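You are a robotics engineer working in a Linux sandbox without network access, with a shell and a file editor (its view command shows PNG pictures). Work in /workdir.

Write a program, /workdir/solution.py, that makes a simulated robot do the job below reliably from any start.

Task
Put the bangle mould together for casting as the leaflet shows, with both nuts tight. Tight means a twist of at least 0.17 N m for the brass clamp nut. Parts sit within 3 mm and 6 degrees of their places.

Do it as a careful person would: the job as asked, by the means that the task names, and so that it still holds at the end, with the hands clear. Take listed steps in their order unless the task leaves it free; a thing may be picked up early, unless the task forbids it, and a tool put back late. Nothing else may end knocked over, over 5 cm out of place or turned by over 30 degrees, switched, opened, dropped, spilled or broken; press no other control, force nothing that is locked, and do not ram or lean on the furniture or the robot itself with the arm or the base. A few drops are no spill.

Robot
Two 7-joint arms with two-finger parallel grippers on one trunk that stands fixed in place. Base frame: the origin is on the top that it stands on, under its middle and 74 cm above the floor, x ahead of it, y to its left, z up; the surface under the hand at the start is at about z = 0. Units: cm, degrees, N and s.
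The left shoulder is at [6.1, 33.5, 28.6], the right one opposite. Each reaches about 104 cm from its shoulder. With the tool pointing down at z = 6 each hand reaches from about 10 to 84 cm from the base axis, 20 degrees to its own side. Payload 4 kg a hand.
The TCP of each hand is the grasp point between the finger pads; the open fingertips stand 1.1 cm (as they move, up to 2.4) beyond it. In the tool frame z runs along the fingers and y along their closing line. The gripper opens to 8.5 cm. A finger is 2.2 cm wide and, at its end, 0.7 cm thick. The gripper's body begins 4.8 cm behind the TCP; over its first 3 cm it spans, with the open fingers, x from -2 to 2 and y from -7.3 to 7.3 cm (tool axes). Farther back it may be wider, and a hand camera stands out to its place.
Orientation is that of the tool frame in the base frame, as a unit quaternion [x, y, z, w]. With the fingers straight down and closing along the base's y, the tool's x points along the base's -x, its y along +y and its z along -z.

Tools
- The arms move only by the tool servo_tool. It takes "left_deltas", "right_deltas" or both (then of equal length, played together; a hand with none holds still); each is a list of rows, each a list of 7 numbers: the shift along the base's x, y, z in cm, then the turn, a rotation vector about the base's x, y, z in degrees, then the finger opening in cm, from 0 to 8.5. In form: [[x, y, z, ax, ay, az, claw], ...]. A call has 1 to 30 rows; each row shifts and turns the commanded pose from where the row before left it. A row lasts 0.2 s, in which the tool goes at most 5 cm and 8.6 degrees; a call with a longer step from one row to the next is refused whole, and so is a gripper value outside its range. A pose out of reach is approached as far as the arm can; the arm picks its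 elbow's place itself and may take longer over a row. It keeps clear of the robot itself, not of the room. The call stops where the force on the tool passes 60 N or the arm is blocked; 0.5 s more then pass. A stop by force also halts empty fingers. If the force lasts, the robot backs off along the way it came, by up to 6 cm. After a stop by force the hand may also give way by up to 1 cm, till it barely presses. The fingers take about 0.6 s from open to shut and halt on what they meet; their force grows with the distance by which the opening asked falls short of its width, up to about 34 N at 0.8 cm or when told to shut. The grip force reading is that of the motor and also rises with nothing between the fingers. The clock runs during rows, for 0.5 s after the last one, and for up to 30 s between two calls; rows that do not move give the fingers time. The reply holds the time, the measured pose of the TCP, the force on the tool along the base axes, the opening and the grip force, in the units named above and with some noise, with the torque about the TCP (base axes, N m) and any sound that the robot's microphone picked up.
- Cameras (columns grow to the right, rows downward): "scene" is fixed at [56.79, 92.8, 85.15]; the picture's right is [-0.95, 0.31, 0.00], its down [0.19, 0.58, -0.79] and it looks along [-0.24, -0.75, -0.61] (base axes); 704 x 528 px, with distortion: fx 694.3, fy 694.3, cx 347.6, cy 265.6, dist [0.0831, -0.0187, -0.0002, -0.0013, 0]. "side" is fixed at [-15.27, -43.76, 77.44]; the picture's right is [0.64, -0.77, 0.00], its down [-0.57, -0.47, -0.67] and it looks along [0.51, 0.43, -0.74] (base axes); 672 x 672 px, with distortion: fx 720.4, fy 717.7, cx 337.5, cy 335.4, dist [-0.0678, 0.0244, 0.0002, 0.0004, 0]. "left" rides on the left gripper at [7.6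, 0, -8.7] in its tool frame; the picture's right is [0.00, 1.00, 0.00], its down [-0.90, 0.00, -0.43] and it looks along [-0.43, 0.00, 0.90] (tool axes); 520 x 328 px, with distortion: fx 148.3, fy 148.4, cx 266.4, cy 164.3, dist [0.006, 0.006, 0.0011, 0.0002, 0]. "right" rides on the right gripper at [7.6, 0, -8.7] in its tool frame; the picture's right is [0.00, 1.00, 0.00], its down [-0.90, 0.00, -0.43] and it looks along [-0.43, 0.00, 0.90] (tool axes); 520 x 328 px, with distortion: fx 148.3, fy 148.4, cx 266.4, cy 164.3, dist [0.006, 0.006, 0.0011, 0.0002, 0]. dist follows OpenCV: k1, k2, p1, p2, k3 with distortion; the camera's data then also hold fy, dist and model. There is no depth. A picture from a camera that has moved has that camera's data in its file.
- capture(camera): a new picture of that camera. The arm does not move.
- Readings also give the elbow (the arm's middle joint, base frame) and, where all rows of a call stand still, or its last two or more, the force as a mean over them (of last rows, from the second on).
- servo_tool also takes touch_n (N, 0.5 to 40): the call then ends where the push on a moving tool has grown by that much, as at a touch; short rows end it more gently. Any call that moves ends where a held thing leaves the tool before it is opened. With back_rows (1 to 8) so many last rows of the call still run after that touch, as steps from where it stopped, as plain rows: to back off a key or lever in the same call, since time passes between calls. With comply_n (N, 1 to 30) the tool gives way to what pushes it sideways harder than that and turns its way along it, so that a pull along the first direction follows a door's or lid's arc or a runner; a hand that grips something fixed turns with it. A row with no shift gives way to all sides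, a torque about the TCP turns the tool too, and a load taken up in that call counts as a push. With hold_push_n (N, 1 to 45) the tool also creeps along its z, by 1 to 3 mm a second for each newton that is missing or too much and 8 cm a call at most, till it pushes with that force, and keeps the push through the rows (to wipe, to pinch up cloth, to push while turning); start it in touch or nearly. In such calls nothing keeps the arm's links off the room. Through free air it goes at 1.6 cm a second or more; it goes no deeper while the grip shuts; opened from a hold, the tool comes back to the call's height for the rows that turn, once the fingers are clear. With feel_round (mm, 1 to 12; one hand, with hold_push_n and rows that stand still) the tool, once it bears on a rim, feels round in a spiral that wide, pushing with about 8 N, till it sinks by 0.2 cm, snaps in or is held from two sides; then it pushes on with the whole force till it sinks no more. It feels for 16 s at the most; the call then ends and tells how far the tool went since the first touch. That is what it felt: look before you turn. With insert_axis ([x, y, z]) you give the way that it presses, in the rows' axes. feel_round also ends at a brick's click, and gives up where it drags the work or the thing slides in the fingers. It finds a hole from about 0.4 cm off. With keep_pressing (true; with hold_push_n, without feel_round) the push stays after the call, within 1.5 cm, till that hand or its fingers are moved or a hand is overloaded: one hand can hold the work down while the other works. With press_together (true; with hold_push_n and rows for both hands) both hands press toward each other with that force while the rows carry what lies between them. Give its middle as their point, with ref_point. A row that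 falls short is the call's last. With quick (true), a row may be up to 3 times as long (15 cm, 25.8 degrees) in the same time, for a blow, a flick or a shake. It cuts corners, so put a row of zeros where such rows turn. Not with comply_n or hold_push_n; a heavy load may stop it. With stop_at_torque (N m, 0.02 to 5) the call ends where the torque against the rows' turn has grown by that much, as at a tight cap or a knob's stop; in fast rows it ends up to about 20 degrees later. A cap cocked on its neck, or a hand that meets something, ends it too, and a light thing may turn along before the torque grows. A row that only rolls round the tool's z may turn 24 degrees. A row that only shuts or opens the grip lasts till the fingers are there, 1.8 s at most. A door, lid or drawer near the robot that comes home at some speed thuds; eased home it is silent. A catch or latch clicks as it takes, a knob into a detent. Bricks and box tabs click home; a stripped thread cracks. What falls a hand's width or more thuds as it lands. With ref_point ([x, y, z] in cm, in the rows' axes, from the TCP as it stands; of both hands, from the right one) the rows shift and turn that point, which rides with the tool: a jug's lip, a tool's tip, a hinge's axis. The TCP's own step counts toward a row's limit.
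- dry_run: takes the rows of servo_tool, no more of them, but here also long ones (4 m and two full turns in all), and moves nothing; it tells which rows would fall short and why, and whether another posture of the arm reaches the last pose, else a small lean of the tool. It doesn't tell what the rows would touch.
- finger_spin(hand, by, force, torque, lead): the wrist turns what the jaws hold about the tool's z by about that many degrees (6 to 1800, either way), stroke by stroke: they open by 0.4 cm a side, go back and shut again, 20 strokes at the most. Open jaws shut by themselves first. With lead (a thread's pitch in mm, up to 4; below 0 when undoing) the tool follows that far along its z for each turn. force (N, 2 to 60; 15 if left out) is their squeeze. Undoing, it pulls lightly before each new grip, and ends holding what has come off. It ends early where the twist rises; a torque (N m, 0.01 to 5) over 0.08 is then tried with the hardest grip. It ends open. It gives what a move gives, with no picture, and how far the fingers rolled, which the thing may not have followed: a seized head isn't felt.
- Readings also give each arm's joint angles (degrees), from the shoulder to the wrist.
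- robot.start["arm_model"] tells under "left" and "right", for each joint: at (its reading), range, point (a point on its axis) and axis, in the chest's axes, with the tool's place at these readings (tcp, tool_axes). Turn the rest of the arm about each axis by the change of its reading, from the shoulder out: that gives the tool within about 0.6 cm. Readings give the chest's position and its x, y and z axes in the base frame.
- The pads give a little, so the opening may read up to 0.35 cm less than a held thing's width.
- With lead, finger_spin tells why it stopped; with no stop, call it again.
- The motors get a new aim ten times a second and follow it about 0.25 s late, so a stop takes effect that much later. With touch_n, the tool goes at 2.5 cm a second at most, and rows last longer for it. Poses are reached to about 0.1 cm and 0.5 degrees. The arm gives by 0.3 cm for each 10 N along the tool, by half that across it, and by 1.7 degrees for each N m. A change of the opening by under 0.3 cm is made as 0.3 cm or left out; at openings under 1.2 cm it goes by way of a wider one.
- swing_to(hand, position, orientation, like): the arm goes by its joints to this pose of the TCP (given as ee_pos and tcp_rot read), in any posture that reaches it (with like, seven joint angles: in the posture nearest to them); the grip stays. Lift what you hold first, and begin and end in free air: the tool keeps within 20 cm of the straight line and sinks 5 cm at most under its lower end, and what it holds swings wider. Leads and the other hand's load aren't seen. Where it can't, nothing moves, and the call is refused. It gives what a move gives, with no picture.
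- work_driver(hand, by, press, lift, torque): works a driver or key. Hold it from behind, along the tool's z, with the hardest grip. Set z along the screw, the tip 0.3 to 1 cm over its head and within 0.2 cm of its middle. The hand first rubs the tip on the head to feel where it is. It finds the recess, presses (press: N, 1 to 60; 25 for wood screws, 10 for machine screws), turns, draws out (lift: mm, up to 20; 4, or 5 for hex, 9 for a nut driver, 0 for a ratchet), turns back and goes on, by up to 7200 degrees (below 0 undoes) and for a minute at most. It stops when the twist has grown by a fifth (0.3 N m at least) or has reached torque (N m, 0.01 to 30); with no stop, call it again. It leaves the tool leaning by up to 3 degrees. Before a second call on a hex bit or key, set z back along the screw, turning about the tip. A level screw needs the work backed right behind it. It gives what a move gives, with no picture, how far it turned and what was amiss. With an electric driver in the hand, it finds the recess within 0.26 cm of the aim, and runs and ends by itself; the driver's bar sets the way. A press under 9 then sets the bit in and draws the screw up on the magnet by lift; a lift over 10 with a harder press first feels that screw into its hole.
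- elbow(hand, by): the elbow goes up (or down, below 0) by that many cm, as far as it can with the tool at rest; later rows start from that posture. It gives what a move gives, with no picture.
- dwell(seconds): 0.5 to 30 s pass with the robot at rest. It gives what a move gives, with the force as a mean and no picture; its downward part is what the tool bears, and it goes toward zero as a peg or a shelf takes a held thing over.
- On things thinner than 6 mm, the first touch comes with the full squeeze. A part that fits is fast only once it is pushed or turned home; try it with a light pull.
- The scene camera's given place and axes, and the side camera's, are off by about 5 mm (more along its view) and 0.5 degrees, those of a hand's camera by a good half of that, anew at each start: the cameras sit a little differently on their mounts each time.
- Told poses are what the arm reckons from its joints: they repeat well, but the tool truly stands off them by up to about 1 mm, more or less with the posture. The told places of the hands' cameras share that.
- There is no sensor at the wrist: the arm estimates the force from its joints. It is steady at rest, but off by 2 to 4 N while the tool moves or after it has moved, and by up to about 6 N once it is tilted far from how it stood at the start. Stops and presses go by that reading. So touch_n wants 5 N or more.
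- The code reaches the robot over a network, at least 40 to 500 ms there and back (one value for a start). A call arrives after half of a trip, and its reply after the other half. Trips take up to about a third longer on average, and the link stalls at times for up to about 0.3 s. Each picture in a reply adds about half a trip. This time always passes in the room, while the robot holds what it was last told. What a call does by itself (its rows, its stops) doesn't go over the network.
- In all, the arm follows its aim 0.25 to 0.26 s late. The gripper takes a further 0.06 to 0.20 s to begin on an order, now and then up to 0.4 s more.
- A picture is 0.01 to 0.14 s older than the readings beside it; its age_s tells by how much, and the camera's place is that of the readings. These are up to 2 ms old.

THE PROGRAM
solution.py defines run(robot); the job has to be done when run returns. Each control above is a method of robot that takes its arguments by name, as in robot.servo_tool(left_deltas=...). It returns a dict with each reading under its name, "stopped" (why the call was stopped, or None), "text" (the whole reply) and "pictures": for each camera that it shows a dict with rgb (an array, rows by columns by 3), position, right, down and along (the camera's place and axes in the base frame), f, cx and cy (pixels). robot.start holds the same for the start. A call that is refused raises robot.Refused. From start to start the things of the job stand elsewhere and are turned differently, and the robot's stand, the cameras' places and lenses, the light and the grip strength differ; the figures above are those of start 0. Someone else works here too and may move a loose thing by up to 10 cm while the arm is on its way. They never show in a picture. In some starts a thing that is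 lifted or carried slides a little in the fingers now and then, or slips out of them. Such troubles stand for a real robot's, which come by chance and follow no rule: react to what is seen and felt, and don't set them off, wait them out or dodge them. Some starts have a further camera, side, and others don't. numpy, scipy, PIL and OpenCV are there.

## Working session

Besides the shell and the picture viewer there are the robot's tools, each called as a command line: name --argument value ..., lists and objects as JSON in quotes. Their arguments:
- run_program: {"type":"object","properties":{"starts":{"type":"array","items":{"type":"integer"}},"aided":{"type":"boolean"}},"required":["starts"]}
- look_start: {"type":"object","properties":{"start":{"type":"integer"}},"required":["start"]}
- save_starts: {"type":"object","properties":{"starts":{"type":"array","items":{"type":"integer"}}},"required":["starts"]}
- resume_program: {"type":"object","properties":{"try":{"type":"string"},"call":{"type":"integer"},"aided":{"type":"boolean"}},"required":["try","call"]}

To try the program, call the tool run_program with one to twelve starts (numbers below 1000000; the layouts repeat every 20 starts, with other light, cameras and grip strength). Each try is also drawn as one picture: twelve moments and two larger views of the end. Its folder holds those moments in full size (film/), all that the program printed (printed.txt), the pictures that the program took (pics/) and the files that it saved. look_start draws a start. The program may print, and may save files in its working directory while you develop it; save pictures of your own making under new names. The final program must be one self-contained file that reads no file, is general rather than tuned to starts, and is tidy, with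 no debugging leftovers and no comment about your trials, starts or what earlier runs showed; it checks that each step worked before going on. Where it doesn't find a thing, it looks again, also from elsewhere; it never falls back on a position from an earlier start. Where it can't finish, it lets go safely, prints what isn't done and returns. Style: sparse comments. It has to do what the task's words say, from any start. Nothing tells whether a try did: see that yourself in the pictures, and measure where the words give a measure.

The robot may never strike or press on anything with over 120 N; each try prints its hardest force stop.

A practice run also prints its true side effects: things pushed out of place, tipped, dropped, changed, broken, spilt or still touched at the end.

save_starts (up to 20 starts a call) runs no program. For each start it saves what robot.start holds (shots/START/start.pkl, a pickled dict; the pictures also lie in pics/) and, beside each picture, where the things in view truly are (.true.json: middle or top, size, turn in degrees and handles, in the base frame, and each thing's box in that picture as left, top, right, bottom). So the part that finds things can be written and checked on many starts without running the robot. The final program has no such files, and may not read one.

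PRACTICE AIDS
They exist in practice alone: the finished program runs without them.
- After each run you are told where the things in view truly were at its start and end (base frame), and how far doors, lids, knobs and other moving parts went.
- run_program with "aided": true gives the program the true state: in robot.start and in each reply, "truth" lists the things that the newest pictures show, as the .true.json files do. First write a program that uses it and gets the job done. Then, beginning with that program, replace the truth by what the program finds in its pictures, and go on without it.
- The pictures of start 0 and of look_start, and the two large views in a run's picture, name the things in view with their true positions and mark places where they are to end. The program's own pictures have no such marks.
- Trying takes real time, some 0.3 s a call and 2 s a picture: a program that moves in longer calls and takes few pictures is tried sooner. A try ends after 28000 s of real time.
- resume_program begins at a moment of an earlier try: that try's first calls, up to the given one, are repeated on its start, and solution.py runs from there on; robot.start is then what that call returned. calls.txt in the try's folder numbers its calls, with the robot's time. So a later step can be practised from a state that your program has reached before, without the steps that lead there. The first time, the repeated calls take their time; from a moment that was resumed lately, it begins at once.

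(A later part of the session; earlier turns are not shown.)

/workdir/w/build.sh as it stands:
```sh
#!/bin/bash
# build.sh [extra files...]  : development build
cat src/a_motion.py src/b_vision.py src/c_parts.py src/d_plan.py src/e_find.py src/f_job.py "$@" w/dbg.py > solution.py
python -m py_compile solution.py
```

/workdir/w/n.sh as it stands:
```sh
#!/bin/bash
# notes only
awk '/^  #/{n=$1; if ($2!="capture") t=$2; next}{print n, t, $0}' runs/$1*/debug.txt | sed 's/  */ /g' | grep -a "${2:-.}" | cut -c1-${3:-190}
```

run_program --starts '[238,239,240,241,242,243,244,245,246,247,248,249]'

```text
start 238: the program ran to its end; ended at 1052 s after 390 calls; force stops 0; side effects: none; picture: runs/058_start238/film.png
truly, at the start (base frame, cm): mould base plate middle [21.2, 4.2, 2.5], turned -73.0 degrees; mould core middle [18.5, 22.3, 3.2], turned 38.0 degrees; pink half shell middle [29.8, 31.2, 1.5], turned -90.0 degrees; pink half shell middle [29.8, 20.8, 1.5], turned 90.0 degrees; blue mould plate middle [29.8, -20.0, 1.6], turned -90.0 degrees; orange pouring cone middle [18.3, -13.5, 3.1], turned -90.0 degrees; green vent tube middle [22.1, -21.0, 2.5], turned -146.0 degrees; brass clamp nut middle [18.3, -28.3, 1.8], turned -64.0 degrees; brass clamp nut middle [23.4, -35.0, 1.3], turned -53.0 degrees; leaflet middle [52.0, -1.3, 13.3], turned -94.0 degrees; black felt tray middle [25.8, -20.0, 0.9], turned -90.0 degrees
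truly, at the end (base frame, cm): mould base plate middle [21.2, 4.2, 2.5], turned -74.0 degrees; mould core middle [21.1, 4.2, 3.9], turned 22.0 degrees; pink half shell middle [22.0, 1.5, 2.2], turned -73.0 degrees; pink half shell middle [20.4, 7.1, 2.2], turned 107.0 degrees; blue mould plate middle [21.1, 4.2, 4.3], turned -74.0 degrees; orange pouring cone middle [24.4, 5.2, 5.3], turned -134.0 degrees; green vent tube middle [17.8, 3.3, 5.2], turned -116.0 degrees; brass clamp nut middle [22.6, -0.5, 5.3], turned -9.0 degrees; brass clamp nut middle [19.8, 8.9, 5.3], turned -3.0 degrees; grey felt tray middle [25.8, 26.0, 0.6], turned -90.0 degrees; black felt tray middle [25.8, -20.0, 0.9], turned -90.0 degrees; leaflet middle [52.0, -1.3, 13.3], turned -94.0 degrees
The mould is put together and both nuts are tight.

start 239: the program ran to its end; ended at 1155 s after 403 calls; force stops 0; side effects: none; picture: runs/058_start239/film.png
truly, at the start (base frame, cm): mould base plate middle [22.9, 4.6, 2.5], turned 165.0 degrees; mould core middle [18.1, 25.9, 3.2], turned -89.0 degrees; pink half shell middle [24.7, 33.5, 1.5], turned 92.0 degrees; pink half shell middle [28.5, 20.9, 1.5], turned 91.0 degrees; blue mould plate middle [29.8, -20.0, 1.6], turned -90.0 degrees; orange pouring cone middle [25.4, -29.9, 2.6], turned -26.0 degrees; green vent tube middle [21.7, -19.2, 2.5], turned -109.0 degrees; brass clamp nut middle [21.8, -23.2, 1.8], turned -143.0 degrees; brass clamp nut middle [30.5, -28.9, 1.8], turned 58.0 degrees; leaflet middle [48.8, 6.9, 13.3], turned -89.0 degrees; grey felt tray middle [24.3, 26.0, 0.6], turned -89.0 degrees; black felt tray middle [25.8, -20.0, 0.9], turned -90.0 degrees
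truly, at the end (base frame, cm): mould base plate middle [22.9, 4.5, 2.5], turned 165.0 degrees; mould core middle [22.9, 4.5, 3.9], turned -119.0 degrees; pink half shell middle [25.8, 3.6, 2.2], turned -14.0 degrees; pink half shell middle [20.0, 5.2, 2.2], turned 164.0 degrees; blue mould plate middle [22.9, 4.4, 4.3], turned -15.0 degrees; orange pouring cone middle [23.8, 7.8, 5.3], turned 35.0 degrees; green vent tube middle [22.0, 1.1, 5.2], turned -126.0 degrees; brass clamp nut middle [18.2, 5.8, 5.3], turned 109.0 degrees; brass clamp nut middle [27.6, 3.2, 5.3], turned -12.0 degrees; grey felt tray middle [24.3, 26.1, 0.6], turned -89.0 degrees; black felt tray middle [25.8, -20.0, 0.9], turned -90.0 degrees; leaflet middle [48.8, 6.9, 13.3], turned -89.0 degrees
The mould is put together and both nuts are tight.

start 240: the program ran to its end; ended at 1219 s after 434 calls; force stops 0; side effects: none; picture: runs/058_start240/film.png
truly, at the start (base frame, cm): mould base plate middle [34.7, 2.3, 2.5], turned -111.0 degrees; mould core middle [22.7, 24.3, 3.2], turned 8.0 degrees; pink half shell middle [33.5, 30.0, 1.5], turned 176.0 degrees; pink half shell middle [32.8, 19.4, 1.5], turned 79.0 degrees; blue mould plate middle [34.8, -20.0, 1.6], turned -90.0 degrees; orange pouring cone middle [23.3, -13.5, 3.1], turned -90.0 degrees; green vent tube middle [24.5, -29.0, 2.5], turned 173.0 degrees; brass clamp nut middle [30.2, -32.5, 1.3], turned 23.0 degrees; brass clamp nut middle [29.1, -11.1, 1.8], turned 4.0 degrees; leaflet middle [55.8, 6.5, 13.3], turned -94.0 degrees; black felt tray middle [30.8, -20.0, 0.9], turned -90.0 degrees; grey felt tray middle [29.9, 25.3, 0.6], turned -101.0 degrees
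truly, at the end (base frame, cm): mould base plate middle [34.7, 2.3, 2.5], turned -112.0 degrees; mould core middle [34.8, 2.3, 3.9], turned -8.0 degrees; pink half shell middle [33.6, -0.4, 2.2], turned -112.0 degrees; pink half shell middle [35.7, 5.0, 2.2], turned 68.0 degrees; blue mould plate middle [34.8, 2.3, 4.3], turned -112.0 degrees; orange pouring cone middle [38.0, 1.1, 5.3], turned 165.0 degrees; green vent tube middle [31.6, 3.6, 5.2], turned 38.0 degrees; brass clamp nut middle [32.9, -2.2, 5.3], turned 71.0 degrees; brass clamp nut middle [36.5, 6.9, 5.3], turned -3.0 degrees; grey felt tray middle [29.9, 25.3, 0.6], turned -101.0 degrees; black felt tray middle [30.8, -20.0, 0.9], turned -90.0 degrees; leaflet middle [55.8, 6.5, 13.3], turned -94.0 degrees
The mould is put together and both nuts are tight.

start 241: the program ran to its end; ended at 1013 s after 393 calls; force stops 0; side effects: none; picture: runs/058_start241/film.png
truly, at the start (base frame, cm): mould base plate middle [26.1, -2.9, 2.5], turned 17.0 degrees; mould core middle [22.7, 22.0, 3.2], turned -100.0 degrees; pink half shell middle [33.9, 24.3, 1.5], turned 66.0 degrees; pink half shell middle [31.9, 15.2, 1.5], turned 80.0 degrees; blue mould plate middle [34.8, -25.0, 1.6], turned -90.0 degrees; orange pouring cone middle [25.8, -18.1, 2.6], turned 38.0 degrees; green vent tube middle [31.5, -33.5, 2.5], turned -170.0 degrees; brass clamp nut middle [23.3, -28.2, 1.8], turned -90.0 degrees; brass clamp nut middle [25.1, -37.7, 1.3], turned 28.0 degrees; leaflet middle [56.2, -8.8, 13.3], turned -86.0 degrees; grey felt tray middle [28.9, 21.0, 0.6], turned -100.0 degrees; black felt tray middle [30.8, -25.0, 0.9], turned -90.0 degrees
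truly, at the end (base frame, cm): mould base plate middle [26.1, -2.9, 2.5], turned 17.0 degrees; mould core middle [26.1, -3.0, 3.9], turned -130.0 degrees; pink half shell middle [28.9, -2.0, 2.2], turned 16.0 degrees; pink half shell middle [23.3, -3.7, 2.2], turned -163.0 degrees; blue mould plate middle [26.1, -3.0, 4.3], turned 17.0 degrees; orange pouring cone middle [25.1, 0.3, 5.3], turned 69.0 degrees; green vent tube middle [27.1, -6.2, 5.2], turned -139.0 degrees; brass clamp nut middle [21.4, -4.3, 5.3], turned -116.0 degrees; brass clamp nut middle [30.8, -1.5, 5.3], turned 55.0 degrees; black felt tray middle [30.8, -25.0, 0.9], turned -90.0 degrees; grey felt tray middle [28.9, 21.0, 0.6], turned -100.0 degrees; leaflet middle [56.2, -8.8, 13.3], turned -86.0 degrees
The mould is put together and both nuts are tight.

start 242: the program ran to its end; ended at 1048 s after 388 calls; force stops 0; side effects: none; picture: runs/058_start242/film.png
truly, at the start (base frame, cm): mould base plate middle [28.4, 8.7, 2.5], turned 73.0 degrees; mould core middle [18.6, 27.4, 3.2], turned 94.0 degrees; pink half shell middle [30.9, 35.6, 1.5], turned -179.0 degrees; pink half shell middle [29.5, 25.8, 1.5], turned 92.0 degrees; blue mould plate middle [29.8, -15.0, 1.6], turned -90.0 degrees; orange pouring cone middle [27.6, -23.7, 2.6], turned -178.0 degrees; green vent tube middle [23.6, -29.7, 2.0], turned -131.0 degrees; brass clamp nut middle [17.5, -24.1, 1.8], turned 126.0 degrees; brass clamp nut middle [22.4, -16.6, 1.8], turned 93.0 degrees; leaflet middle [52.3, 7.1, 13.3], turned -90.0 degrees; grey felt tray middle [25.3, 30.8, 0.6], turned -88.0 degrees; black felt tray middle [25.8, -15.0, 0.9], turned -90.0 degrees
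truly, at the end (base frame, cm): mould base plate middle [28.4, 8.7, 2.5], turned 73.0 degrees; mould core middle [28.4, 8.6, 3.9], turned 79.0 degrees; pink half shell middle [29.2, 11.5, 2.2], turned 73.0 degrees; pink half shell middle [27.6, 5.9, 2.2], turned -107.0 degrees; blue mould plate middle [28.4, 8.7, 4.3], turned -107.0 degrees; orange pouring cone middle [31.7, 7.6, 5.3], turned 138.0 degrees; green vent tube middle [25.2, 9.7, 5.2], turned -118.0 degrees; brass clamp nut middle [29.9, 13.3, 5.3], turned 125.0 degrees; brass clamp nut middle [27.0, 4.0, 5.3], turned 105.0 degrees; grey felt tray middle [25.3, 30.8, 0.6], turned -88.0 degrees; black felt tray middle [25.8, -15.0, 0.9], turned -90.0 degrees; leaflet middle [52.3, 7.1, 13.3], turned -90.0 degrees
The mould is put together and both nuts are tight.

start 243: the program ran to its end; ended at 1114 s after 386 calls; force stops 0; side effects: none; picture: runs/058_start243/film.png
truly, at the start (base frame, cm): mould base plate middle [36.5, -2.2, 2.5], turned 134.0 degrees; mould core middle [28.2, 19.6, 3.2], turned -85.0 degrees; pink half shell middle [38.6, 25.0, 1.5], turned 101.0 degrees; pink half shell middle [38.8, 15.4, 1.5], turned 95.0 degrees; blue mould plate middle [39.8, -25.0, 1.6], turned -90.0 degrees; orange pouring cone middle [31.7, -17.2, 2.6], turned 81.0 degrees; green vent tube middle [32.4, -22.0, 1.1], turned -89.0 degrees; brass clamp nut middle [32.6, -38.0, 1.3], turned -70.0 degrees; brass clamp nut middle [27.8, -31.1, 1.8], turned -89.0 degrees; leaflet middle [61.6, -3.9, 13.3], turned -86.0 degrees; black felt tray middle [35.8, -25.0, 0.9], turned -90.0 degrees; grey felt tray middle [34.4, 20.2, 0.6], turned -85.0 degrees
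truly, at the end (base frame, cm): mould base plate middle [36.4, -2.2, 2.5], turned 134.0 degrees; mould core middle [36.4, -2.2, 3.9], turned -130.0 degrees; pink half shell middle [34.4, -0.2, 2.2], turned 134.0 degrees; pink half shell middle [38.5, -4.3, 2.2], turned -46.0 degrees; blue mould plate middle [36.4, -2.2, 4.3], turned -46.0 degrees; orange pouring cone middle [38.9, 0.2, 5.3], turned 171.0 degrees; green vent tube middle [33.9, -4.6, 5.2], turned 37.0 degrees; brass clamp nut middle [39.9, -5.7, 5.3], turned -80.0 degrees; brass clamp nut middle [33.0, 1.3, 5.3], turned 20.0 degrees; black felt tray middle [35.8, -25.0, 0.9], turned -90.0 degrees; grey felt tray middle [34.4, 20.2, 0.6], turned -85.0 degrees
The mould is put together and both nuts are tight.

start 244: the program ran to its end; ended at 1153 s after 386 calls; force stops 0; side effects: none; picture: runs/058_start244/film.png
truly, at the start (base frame, cm): mould base plate middle [31.7, 2.6, 2.5], turned -13.0 degrees; mould core middle [24.0, 18.4, 3.2], turned -37.0 degrees; pink half shell middle [34.6, 30.9, 1.5], turned -87.0 degrees; pink half shell middle [35.1, 20.6, 1.5], turned 93.0 degrees; blue mould plate middle [35.6, -17.8, 1.6], turned -85.0 degrees; orange pouring cone middle [24.9, -22.5, 1.6], turned 17.0 degrees; green vent tube middle [21.5, -34.0, 2.0], turned -166.0 degrees; brass clamp nut middle [34.6, -33.2, 1.3], turned -25.0 degrees; brass clamp nut middle [29.6, -32.3, 1.3], turned -16.0 degrees; leaflet middle [56.3, 6.6, 13.3], turned -90.0 degrees; black felt tray middle [31.6, -18.1, 0.9], turned -85.0 degrees; grey felt tray middle [30.8, 25.6, 0.6], turned -87.0 degrees
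truly, at the end (base frame, cm): mould base plate middle [31.7, 2.6, 2.5], turned -13.0 degrees; mould core middle [31.6, 2.6, 3.9], turned -37.0 degrees; pink half shell middle [28.8, 3.3, 2.2], turned 167.0 degrees; pink half shell middle [34.6, 2.0, 2.2], turned -14.0 degrees; blue mould plate middle [31.6, 2.7, 4.3], turned 167.0 degrees; orange pouring cone middle [30.8, -0.7, 5.3], turned 43.0 degrees; green vent tube middle [32.4, 6.1, 5.2], turned -77.0 degrees; brass clamp nut middle [26.9, 3.7, 5.3], turned -92.0 degrees; brass clamp nut middle [36.4, 1.5, 5.3], turned -58.0 degrees; grey felt tray middle [30.8, 25.6, 0.6], turned -87.0 degrees; black felt tray middle [31.6, -18.1, 0.9], turned -85.0 degrees; leaflet middle [56.3, 6.6, 13.3], turned -90.0 degrees
The mould is put together and both nuts are tight.

start 245: the program ran to its end; ended at 1304 s after 513 calls; force stops 0; side effects: none; picture: runs/058_start245/film.png
truly, at the start (base frame, cm): mould base plate middle [24.9, 7.3, 2.5], turned -123.0 degrees; mould core middle [18.5, 28.3, 3.2], turned 2.0 degrees; pink half shell middle [28.9, 35.6, 1.5], turned -84.0 degrees; pink half shell middle [30.0, 25.3, 1.5], turned 96.0 degrees; blue mould plate middle [29.8, -15.0, 1.6], turned -90.0 degrees; orange pouring cone middle [25.2, -29.7, 2.1], turned 40.0 degrees; green vent tube middle [28.5, -6.6, 2.5], turned 84.0 degrees; brass clamp nut middle [16.3, -5.8, 1.8], turned 48.0 degrees; brass clamp nut middle [30.9, -28.5, 1.3], turned 40.0 degrees; leaflet middle [51.6, 15.0, 13.3], turned -90.0 degrees; grey felt tray middle [25.5, 30.0, 0.6], turned -84.0 degrees; black felt tray middle [25.8, -15.0, 0.9], turned -90.0 degrees
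truly, at the end (base frame, cm): mould base plate middle [24.9, 7.4, 2.5], turned -123.0 degrees; mould core middle [24.9, 7.4, 3.9], turned -44.0 degrees; pink half shell middle [23.3, 4.8, 2.2], turned -122.0 degrees; pink half shell middle [26.5, 9.7, 2.2], turned 58.0 degrees; blue mould plate middle [24.9, 7.4, 4.3], turned 57.0 degrees; orange pouring cone middle [22.0, 9.2, 5.3], turned 26.0 degrees; green vent tube middle [27.8, 5.5, 5.2], turned -7.0 degrees; brass clamp nut middle [27.5, 11.5, 5.3], turned -148.0 degrees; brass clamp nut middle [22.3, 3.2, 5.3], turned 35.0 degrees; grey felt tray middle [25.5, 30.0, 0.6], turned -84.0 degrees; black felt tray middle [25.7, -15.1, 0.9], turned -90.0 degrees; leaflet middle [51.6, 15.0, 13.3], turned -90.0 degrees
The mould is put together and both nuts are tight.

start 246: the program ran to its end; ended at 1385 s after 473 calls; force stops 0; side effects: none; picture: runs/058_start246/film.png
truly, at the start (base frame, cm): mould base plate middle [32.6, 5.5, 2.5], turned 5.0 degrees; mould core middle [28.0, 28.5, 3.2], turned -89.0 degrees; pink half shell middle [38.1, 33.8, 1.5], turned -89.0 degrees; pink half shell middle [38.3, 23.5, 1.5], turned 91.0 degrees; blue mould plate middle [38.3, -12.6, 1.6], turned -107.0 degrees; orange pouring cone middle [29.0, -8.8, 3.1], turned -88.0 degrees; green vent tube middle [29.6, -29.5, 2.0], turned -103.0 degrees; brass clamp nut middle [41.4, -24.4, 1.8], turned 24.0 degrees; brass clamp nut middle [34.0, -23.2, 1.8], turned 148.0 degrees; leaflet middle [61.8, 10.4, 13.3], turned -88.0 degrees; black felt tray middle [36.7, -15.0, 0.9], turned -88.0 degrees; grey felt tray middle [34.2, 28.6, 0.6], turned -89.0 degrees
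truly, at the end (base frame, cm): mould base plate middle [32.6, 5.4, 2.5], turned 5.0 degrees; mould core middle [32.6, 5.4, 3.9], turned -135.0 degrees; pink half shell middle [29.6, 5.2, 2.2], turned -175.0 degrees; pink half shell middle [35.5, 5.7, 2.2], turned 4.0 degrees; blue mould plate middle [32.6, 5.3, 4.3], turned 5.0 degrees; orange pouring cone middle [32.3, 8.8, 5.3], turned -88.0 degrees; green vent tube middle [32.9, 1.9, 5.2], turned -51.0 degrees; brass clamp nut middle [37.5, 5.8, 5.3], turned -52.0 degrees; brass clamp nut middle [27.7, 5.0, 5.3], turned -114.0 degrees; grey felt tray middle [34.2, 28.6, 0.6], turned -89.0 degrees; black felt tray middle [36.7, -15.0, 0.9], turned -88.0 degrees; leaflet middle [61.8, 10.4, 13.3], turned -88.0 degrees
The mould is put together and both nuts are tight.

start 247: the program ran to its end; ended at 1075 s after 402 calls; force stops 0; side effects: none; picture: runs/058_start247/film.png
truly, at the start (base frame, cm): mould base plate middle [37.2, -1.5, 2.5], turned 103.0 degrees; mould core middle [29.6, 21.0, 3.2], turned -90.0 degrees; pink half shell middle [39.8, 26.2, 1.5], turned -90.0 degrees; pink half shell middle [39.8, 15.8, 1.5], turned 90.0 degrees; blue mould plate middle [39.8, -25.0, 1.6], turned -90.0 degrees; orange pouring cone middle [28.3, -18.5, 3.1], turned -90.0 degrees; green vent tube middle [31.3, -22.4, 2.5], turned -78.0 degrees; brass clamp nut middle [31.9, -27.0, 1.8], turned 155.0 degrees; brass clamp nut middle [38.4, -34.0, 1.8], turned 63.0 degrees; leaflet middle [61.9, -4.8, 13.3], turned -88.0 degrees; grey felt tray middle [35.8, 21.0, 0.6], turned -90.0 degrees; black felt tray middle [35.8, -25.0, 0.9], turned -90.0 degrees
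truly, at the end (base frame, cm): mould base plate middle [37.1, -1.5, 2.5], turned 102.0 degrees; mould core middle [37.1, -1.5, 3.9], turned -150.0 degrees; pink half shell middle [37.8, -4.4, 2.2], turned -78.0 degrees; pink half shell middle [36.4, 1.3, 2.2], turned 102.0 degrees; blue mould plate middle [37.2, -1.5, 4.3], turned -78.0 degrees; orange pouring cone middle [40.6, -0.8, 5.3], turned -135.0 degrees; green vent tube middle [33.7, -2.2, 5.2], turned -3.0 degrees; brass clamp nut middle [38.2, -6.3, 5.3], turned 1.0 degrees; brass clamp nut middle [36.1, 3.3, 5.3], turned 106.0 degrees; black felt tray middle [35.8, -25.0, 0.9], turned -90.0 degrees; grey felt tray middle [35.8, 21.0, 0.6], turned -90.0 degrees
The mould is put together and both nuts are tight.

start 248: the program ran to its end; ended at 1015 s after 383 calls; force stops 0; side effects: none; picture: runs/058_start248/film.png
truly, at the start (base frame, cm): mould base plate middle [33.9, -6.6, 2.5], turned 154.0 degrees; mould core middle [29.6, 16.0, 3.2], turned -90.0 degrees; pink half shell middle [39.8, 21.2, 1.5], turned -90.0 degrees; pink half shell middle [39.8, 10.8, 1.5], turned 90.0 degrees; blue mould plate middle [40.9, -29.2, 1.6], turned -93.0 degrees; orange pouring cone middle [32.8, -22.9, 2.6], turned -66.0 degrees; green vent tube middle [36.9, -38.4, 2.5], turned 65.0 degrees; brass clamp nut middle [27.4, -32.2, 1.8], turned 163.0 degrees; brass clamp nut middle [32.4, -42.8, 1.3], turned -123.0 degrees; leaflet middle [61.6, -7.9, 13.3], turned -87.0 degrees; grey felt tray middle [35.8, 16.0, 0.6], turned -90.0 degrees; black felt tray middle [36.9, -29.0, 0.9], turned -93.0 degrees
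truly, at the end (base frame, cm): mould base plate middle [33.9, -6.6, 2.5], turned 154.0 degrees; mould core middle [33.9, -6.6, 3.9], turned -165.0 degrees; pink half shell middle [31.3, -5.2, 2.2], turned 155.0 degrees; pink half shell middle [36.6, -7.9, 2.2], turned -26.0 degrees; blue mould plate middle [33.9, -6.6, 4.3], turned -26.0 degrees; orange pouring cone middle [35.4, -3.5, 5.3], turned -21.0 degrees; green vent tube middle [32.4, -9.7, 5.2], turned 141.0 degrees; brass clamp nut middle [38.3, -8.7, 5.3], turned 103.0 degrees; brass clamp nut middle [29.5, -4.5, 5.3], turned 67.0 degrees; black felt tray middle [36.9, -29.0, 0.9], turned -93.0 degrees; grey felt tray middle [35.8, 16.0, 0.6], turned -90.0 degrees
The mould is put together and both nuts are tight.

start 249: the program ran to its end; ended at 1048 s after 365 calls; force stops 0; side effects: none; picture: runs/058_start249/film.png
truly, at the start (base frame, cm): mould base plate middle [27.0, 14.7, 2.5], turned 172.0 degrees; mould core middle [18.6, 34.9, 3.2], turned -94.0 degrees; pink half shell middle [29.1, 39.4, 1.5], turned -94.0 degrees; pink half shell middle [28.4, 29.0, 1.5], turned 86.0 degrees; blue mould plate middle [29.0, -7.8, 1.6], turned -88.0 degrees; orange pouring cone middle [19.7, -4.1, 2.6], turned 79.0 degrees; green vent tube middle [28.5, -23.1, 2.0], turned 49.0 degrees; brass clamp nut middle [18.6, -24.1, 1.3], turned 34.0 degrees; brass clamp nut middle [18.9, -17.0, 1.8], turned -121.0 degrees; leaflet middle [49.6, 16.8, 13.3], turned -93.0 degrees; grey felt tray middle [24.8, 34.5, 0.6], turned -94.0 degrees; black felt tray middle [25.0, -7.9, 0.9], turned -88.0 degrees
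truly, at the end (base frame, cm): mould base plate middle [27.1, 14.7, 2.5], turned 173.0 degrees; mould core middle [27.1, 14.7, 3.9], turned -119.0 degrees; pink half shell middle [24.2, 15.1, 2.2], turned 173.0 degrees; pink half shell middle [30.0, 14.2, 2.2], turned -7.0 degrees; blue mould plate middle [27.1, 14.7, 4.3], turned -7.0 degrees; orange pouring cone middle [19.7, -4.1, 2.6], turned 79.0 degrees; green vent tube middle [38.3, 2.3, 0.6], turned -177.0 degrees; brass clamp nut middle [22.2, 15.3, 5.3], turned -16.0 degrees; brass clamp nut middle [31.9, 14.0, 5.3], turned -177.0 degrees; grey felt tray middle [24.8, 34.5, 0.6], turned -94.0 degrees; leaflet middle [49.6, 16.8, 13.3], turned -93.0 degrees; black felt tray middle [25.0, -7.9, 0.9], turned -88.0 degrees
Stopped, as no hand gets to the vent tube. Not done: fit a vent tube, fit a pouring cone, look the mould over.
```

View /workdir/runs/058_start249/film.png

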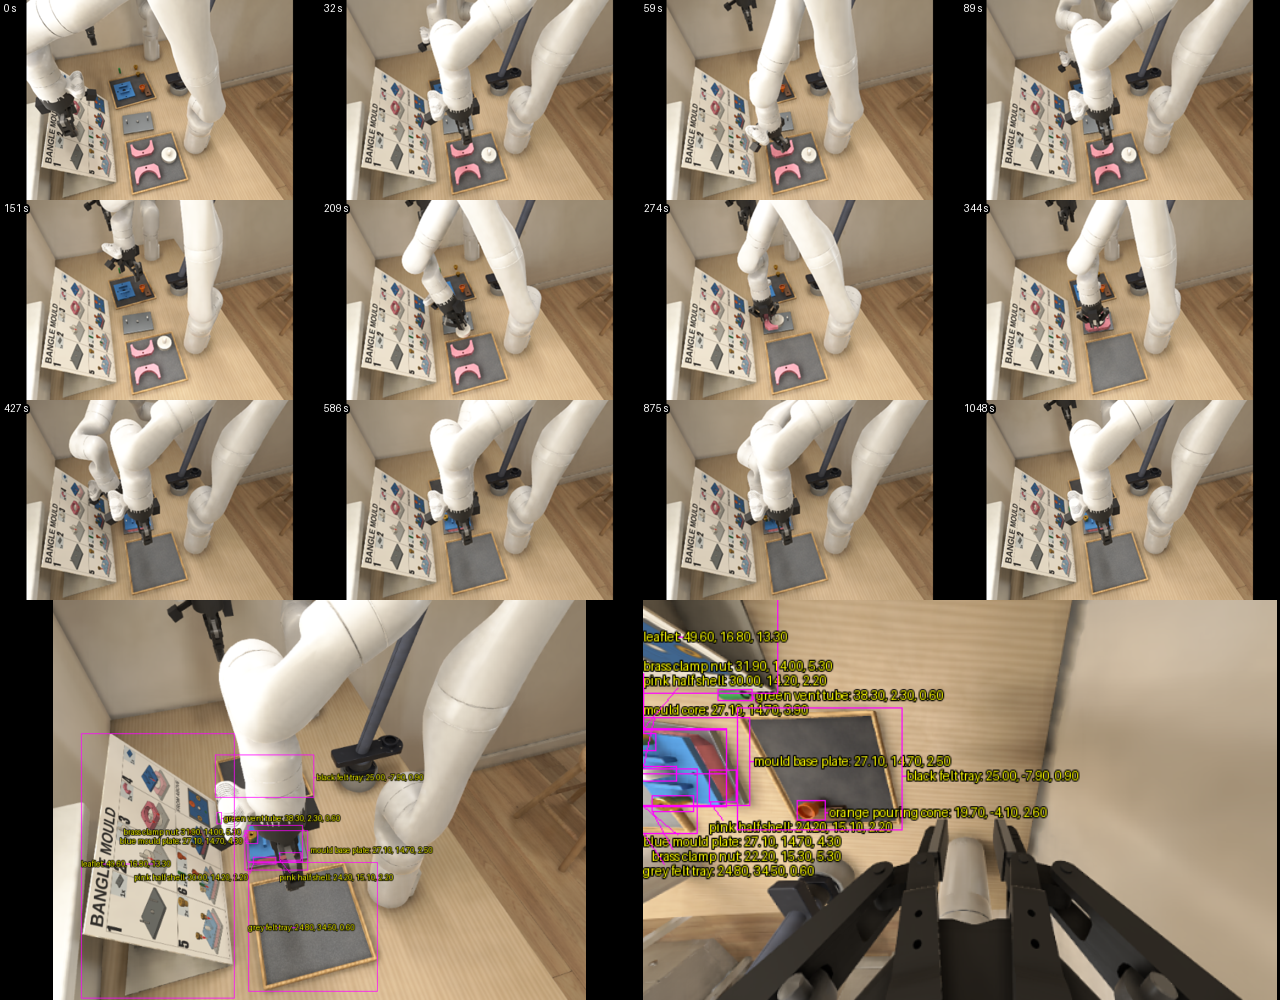

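```bash
cd /workdir; cp solution.py w/solution_058.py; tail -48 runs/058_start249/calls.txt | tr '\n' ';'; echo; ls runs/058_start249/pics | tail -30 | tr '\n' ' '; cat w/off.py
```

```text
318 875.7 s servo_tool;319 931.1 s finger_spin;320 932.1 s servo_tool;321 944.6 s finger_spin;322 946.4 s servo_tool;323 949.5 s servo_tool;324 951.8 s swing_to;325 951.9 s capture;326 953.6 s servo_tool;327 953.7 s capture;328 955.4 s servo_tool;329 955.5 s capture;330 959.6 s servo_tool;331 963.7 s swing_to;332 965.3 s servo_tool;333 965.4 s capture;334 967.0 s servo_tool;335 967.1 s capture;336 968.8 s servo_tool;337 968.9 s capture;338 970.8 s servo_tool;339 971.8 s servo_tool;340 974.4 s servo_tool;341 976.2 s servo_tool;342 977.8 s servo_tool;343 977.9 s capture;344 979.5 s servo_tool;345 979.5 s capture;346 981.1 s servo_tool;347 983.7 s swing_to;348 985.3 s servo_tool;349 986.5 s servo_tool;350 988.1 s servo_tool;351 992.1 s swing_to;352 995.4 s swing_to;353 995.5 s capture;354 997.5 s swing_to;355 997.6 s capture;356 1000.4 s swing_to;357 1000.5 s capture;358 1005.2 s swing_to;359 1008.5 s swing_to;360 1008.6 s capture;361 1010.6 s swing_to;362 1010.6 s capture;363 1013.4 s swing_to;364 1013.5 s capture;365 1048.1 s swing_to;
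350_right.json 350_right.png 367_right.json 367_right.png 369_right.json 369_right.png 371_right.json 371_right.png 375_right.json 375_right.png 377_right.json 377_right.png 379_right.json 379_right.png 385_right.json 385_right.png 387_right.json 387_right.png 396_left.json 396_left.png 398_left.json 398_left.png 400_left.json 400_left.png 403_right.json 403_right.png 405_right.json 405_right.png 407_right.json 407_right.png import sys,glob,pickle,json,types,os,time
for _f in 'a_motion b_vision c_parts d_plan e_find f_job'.split(): exec(open(f'src/{_f}.py').read())
np.set_printoptions(suppress=True,precision=3,linewidth=170)
def load(run,mounts=None):
    d=glob.glob(f'runs/{run}*')[0] if '_' not in run else 'runs/'+run
    log=pickle.load(open(d+'/log.pkl','rb'))
    rob=types.SimpleNamespace(start=log[0][2]);arms={}
    for h in('left','right'):
        a=arms[h]=Arm(rob,h,[])
        for l in open(d+('/debug.txt' if os.path.exists(d+'/debug.txt') else '/printed.txt')):
            if l.startswith('calib '+h): a.mount=np.array(l.split('[')[1].split(']')[0].split(),float);a.calibrated=True
    files=[f for f in sorted(glob.glob(d+'/pics/*.png'),key=lambda f:int(f.split('/')[-1].split('_')[0])) if '/000_' not in f];V={}
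    files=files[-sum(len(o['pictures']) for _,_,o in log[1:]):]
    for i,(name,kw,o) in enumerate(log[1:],1):
        if 't' in o:
            for a in arms.values(): a.read(o)
        for cam,pic in o['pictures'].items():
            f=files.pop(0)
            if cam in arms:
                pic=dict(pic,rgb=cv2.imread(f)[...,::-1]);v=View(arms[cam],pic);v.name=f'{i}';v.call=i;v.truth=o.get('truth');v.pic=pic;V[i]=v
    return arms,V,log
def draw(v,bodies,sc=3,crop=None,hand=False,at=None):
    im=v.rgb[...,::-1].astype(np.uint8).copy()
    if hand: im[~v.clear]=im[~v.clear]//2+np.array([90,0,0],np.uint8)
    im=cv2.resize(im,None,fx=sc,fy=sc,interpolation=cv2.INTER_CUBIC);U=[]
    for b in bodies:
        P,T=b.shape.outline((v.camera()[0]-b.p)@b.R);uv=(v.project(b.at(P))+.5)*sc-.5;U.append(uv)
        for u in uv: cv2.circle(im,tuple(np.round(u*16).astype(int).tolist()),14,(255,0,255) if len(U)%2 else (255,255,0),-1,cv2.LINE_AA,4)
    if crop:
        c=(np.vstack(U).min(0)+np.vstack(U).max(0))/2 if at is None else v.project(np.array(at,float))*sc;im=cv2.getRectSubPix(im,(crop,crop),(float(round(c[0])),float(round(c[1]))))
    cv2.putText(im,v.name,(3,14),0,.5,(0,0,255),1);return im
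def rect(v,o,ex,ey,w,h,ppc=60,grid=1):
    a=np.arange(-w/2,w/2,1/ppc);b=np.arange(h/2,-h/2,-1/ppc);A,B=np.meshgrid(a,b)
    uv=v.project(np.array(o,float)+A[...,None]*np.array(ex)+B[...,None]*np.array(ey)).astype(np.float32)
    im=np.clip(cv2.remap(v.rgb,uv,None,cv2.INTER_CUBIC),0,255)[...,::-1].astype(np.uint8).copy()
    if grid:
        for i in np.arange(-20,20,grid):
            for j in np.arange(-20,20,grid):
                cv2.drawMarker(im,(int(round((i+w/2)*ppc)),int(round((h/2-j)*ppc))),(255,255,0) if i and j else (255,0,255),cv2.MARKER_CROSS,5,1)
    cv2.putText(im,v.name,(3,14),0,.5,(0,0,255),1);return im
def sidev(v,o,axis,w,h,ppc=80,grid=.5):
    axis=np.array(axis,float);ex=unit(np.cross(o-v.camera()[0],axis));return rect(v,o,ex,axis,w,h,ppc,grid)
def tile(ims,cols,out='w/a.png'):
    H=max(i.shape[0] for i in ims);W=max(i.shape[1] for i in ims)
    ims=[cv2.copyMakeBorder(i,0,H-i.shape[0],0,W-i.shape[1],0) for i in ims]
    while len(ims)%cols: ims.append(ims[0]*0)
    cv2.imwrite(out,np.vstack([np.hstack(ims[i:i+cols]) for i in range(0,len(ims),cols)]))
def tune(make,x0,bodies,names,sc=5,crop=300):
    def cost(x):
        c=0;sh=make(x)
        for b,vs in bodies:
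            for v in vs:
                P,T=sh.outline((v.camera()[0]-b.p)@b.R);t,n,f,s=v.edges(b.at(P),T@b.R.T,3,sh.channels)
                r=((v.project(b.at(P))-t)*n).sum(1);c+=np.mean(np.where(f,np.log1p((r/.6)**2),2.5)[s])
        return c
    x=np.array(x0,float)
    for it in range(4):
        for b,vs in bodies: b.shape=make(x);fit([b],vs,(4,3,2))
        for i in range(len(x)):
            d=np.array([-.1,-.05,-.02,0,.02,.05,.1])/(1+(it>=2));x[i]+=d[np.argmin([cost(x+np.eye(len(x))[i]*k) for k in d])]
    print(dict(zip(names.split(),x.round(3).tolist())),[(b.p,round(b.match,2)) for b,_ in bodies])
    return [draw(v,[b],sc,crop) for b,vs in bodies for v in vs]
K={'mould base plate':BASE,'mould core':CORE,'pink half shell':SHELL,'blue mould plate':PLATE,'brass clamp nut':NUT,'green vent tube':VENT,'orange pouring cone':CONE}
def topart(t):
    k=K[t['name']];R=turn([0,0,t['yaw']]);c=np.array(t['centre'],float)
    if t['tilt']>20: R=turn([0,0,t['yaw']+90])@turn([0,t['tilt'],0])
    return Part(k,c-R@[2.9*(k is SHELL),0,t['size'][2]/2],R)
LAY=pickle.load(open('w/layouts.pkl','rb'))
def truth(n): return [topart(t) for t in LAY[n%20] if t['name'] in K]
def survey(n): return load(f'01{4 if n<30 else 5}_start{n}')
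note=print
def crop(v,at,sc=3,w=520,h=440):
    im=cv2.getRectSubPix(cv2.resize(v.rgb[...,::-1].astype(np.uint8),None,fx=sc,fy=sc,interpolation=cv2.INTER_CUBIC),(w,h),tuple(float(x) for x in v.project(np.array(at,float))*sc));cv2.putText(im,v.name,(3,14),0,.5,(0,0,255),1);return im

WALL=[58,63,53,63,58,53,53,63,67,48,58,53,53,67,58,63,63,53,58,58]
def room(job,n):
    L=[t for t in LAY[n%20] if t['name']=='leaflet'][0];f=np.array(L['centre'])*[1,1,0]-9.65*heading(L['yaw']+90);d=21*heading(L['yaw']+180)
    job.leaflet=np.array([f-d,f+d]);job.sides=[min(65,120-WALL[n%20]),min(65,WALL[n%20]-1)]
```

```bash
cd /workdir; w/build.sh; cat w/restore.py; cat w/t20.py | head -40
```

```text
def restore(job,s):
    KN={k.name:k for k in [BASE]+STEPS}
    for n,p,R,f,sh,t in s['parts']:
        q=Part(KN[n],p,R);q.fitted,q.shifted,q.tight=f,sh,t;job.parts.append(q)
    for a,d in zip(job.arms,s['arms']):
        d=dict(d);L=d.pop('load');vars(a).update(d);pad=lambda x:np.r_[x,np.zeros(6-len(x))];a.aim,a.pose=pad(a.aim),pad(a.pose)
        if L: L=dict(L,home=(pad(L['home'][0]),L['home'][1]))
        if L: a.load=Load.__new__(Load);vars(a.load).update(L);a.load.part=job.parts[L['i']];a.load.kind=a.load.part.kind;a.load.grasp=a.load.kind.grasps[0]
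    job.leaflet,job.sides,job.vacated=s['leaflet'],s['sides'],s['vacated'];return job
exec(open('w/off.py').read())
log=pickle.load(open('runs/017_start42/log.pkl','rb'));rob=types.SimpleNamespace(start=log[0][2])
print(rob.start['arm_model']['left']['range'])
def note(*a): pass
for n in map(int,sys.argv[1:]) if len(sys.argv)>1 else range(20):
    job=Job(rob);job.parts=truth(n)
    for p in job.parts:
        if p.kind is BASE: p.p[2]=0
    room(job,n)
    out=[]
    for kind in STEPS:
        try:
            part,seat,arm,grasp,grip,joints=job.next_move(kind)
            out.append(f'{kind.name[:4]} {arm.side[0]}{grip[4]:.0f}'+' CORNER'*bool(grasp.turned))
            if not seat:
                L=arm.load=Load(part,grasp,grip[:3],frame(*grip[3:]));L.home=grip,joints;job.travel=lambda *a:0;job.set_down=lambda arm,pose:L.follow(pose[:3],frame(*pose[3:]));job.shift(arm);arm.load=None
                part,seat,arm,grasp,grip,joints=job.next_move(kind);out[-1]+=f' RELAY {arm.side[0]}{grip[4]:.0f} {bool(seat)}';seat=seat or job.seats(kind)[0]
        except Trouble as e:
            part=job.loose(kind)[0];out.append(f'{kind.name[:4]} FAIL{part.middle}');seat=job.seats(kind)[0]
        if kind.big: job.vacated.append(np.r_[part.middle[:2],.5])
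        part.p,part.R,part.fitted=seat.p,turn([0,0,seat.yaw]),True
    print(n,' | '.join(out))
```

run_program --starts '[249]'

```text
start 249: the program ran to its end; ended at 1239 s after 484 calls; force stops 0; side effects: none; picture: runs/059_start249/film.png
truly, at the start (base frame, cm): mould base plate middle [27.0, 14.7, 2.5], turned 172.0 degrees; mould core middle [18.6, 34.9, 3.2], turned -94.0 degrees; pink half shell middle [29.1, 39.4, 1.5], turned -94.0 degrees; pink half shell middle [28.4, 29.0, 1.5], turned 86.0 degrees; blue mould plate middle [29.0, -7.8, 1.6], turned -88.0 degrees; orange pouring cone middle [19.7, -4.1, 2.6], turned 79.0 degrees; green vent tube middle [28.5, -23.1, 2.0], turned 49.0 degrees; brass clamp nut middle [18.6, -24.1, 1.3], turned 34.0 degrees; brass clamp nut middle [18.9, -17.0, 1.8], turned -121.0 degrees; leaflet middle [49.6, 16.8, 13.3], turned -93.0 degrees; grey felt tray middle [24.8, 34.5, 0.6], turned -94.0 degrees; black felt tray middle [25.0, -7.9, 0.9], turned -88.0 degrees
truly, at the end (base frame, cm): mould base plate middle [27.0, 14.7, 2.5], turned 172.0 degrees; mould core middle [27.1, 14.7, 3.9], turned -154.0 degrees; pink half shell middle [24.1, 15.2, 2.2], turned 174.0 degrees; pink half shell middle [30.0, 14.4, 2.2], turned -7.0 degrees; blue mould plate middle [27.1, 14.8, 4.3], turned -8.0 degrees; orange pouring cone middle [27.5, 18.1, 5.3], turned -158.0 degrees; green vent tube middle [26.6, 11.4, 5.2], turned -12.0 degrees; brass clamp nut middle [22.2, 15.4, 5.3], turned -12.0 degrees; brass clamp nut middle [31.9, 14.1, 5.3], turned -178.0 degrees; grey felt tray middle [24.8, 34.5, 0.6], turned -94.0 degrees; leaflet middle [49.6, 16.8, 13.3], turned -93.0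 degrees; black felt tray middle [25.0, -7.9, 0.9], turned -88.0 degrees
The mould is put together and both nuts are tight.
```

```bash
cd /workdir; w/s.sh 059_start249 | cut -c1-300; grep "^room\|^calib" runs/059_start249/debug.txt
```

```text
cal l 0.95 cal r 0.93 
#33 100.8 core l 19,35 y195 l25 L:0.0 
#68 183.4 half shell l 29,31 y176 l5 #81 !the left arm: stopped in row 4 (left hand): the held thing lef 
#96 234.1 half shell l 29,31 y176 l5 L:0.3 0.0 P:0.47 
#137 307.3 half shell l 29,38 y176 l5 L:0.0 P:0.50 
#181 367.1 plate r 29,-8 y182 l0 #199 CH [-0.02 0. 0.47] 0.0 0.77  L:0.2 #209 CH [ 0.02 -0. 0.26] 0.0 0.70  -0.1 
#219 420.9 nut r 19,-17 y225 l10 G:-0.01 L:-0.0 
#254 472.1 nut r 19,-24 y210 l20 G:0.01 L:-0.0 
#291 524.3 SPIN right N4.64/0.64 N4.08/0.66 
#315 755.4 SPIN right N4.62/0.66 N3.97/0.70 
#339 981.0 vent tube r 28,-23 y285 l0 G:-0.02 L:-0.0 
#376 1036.2 pouring cone r 20,-4 y285 l0 #392 !the right arm: stopped (right hand): the held thing left the t 
#409 1090.4 pouring cone r 20,-4 y285 l0 #425 !the right arm: stopped (right hand): the held thing left the t 
#442 1156.2 pouring cone r 20,-2 y285 l0 G:-0.02 L:-0.1 
#477 1219.8 REVIEW
room [38.57 -3.    0.   41.09 39.    0.  ] [np.float64(65.25), np.float64(46.25)]
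calib left [-0.21 -0.08 -0.04 -0.3  -0.29 -0.21] [28.23 26.15  0.5 ] 85.90100890822785 0.9500141718187007
calib right [-0.03 -0.22 -0.32 -0.29  0.39  0.04] [29.02 -7.77  0.5 ] -87.84568350098604 0.9322684056009188
```

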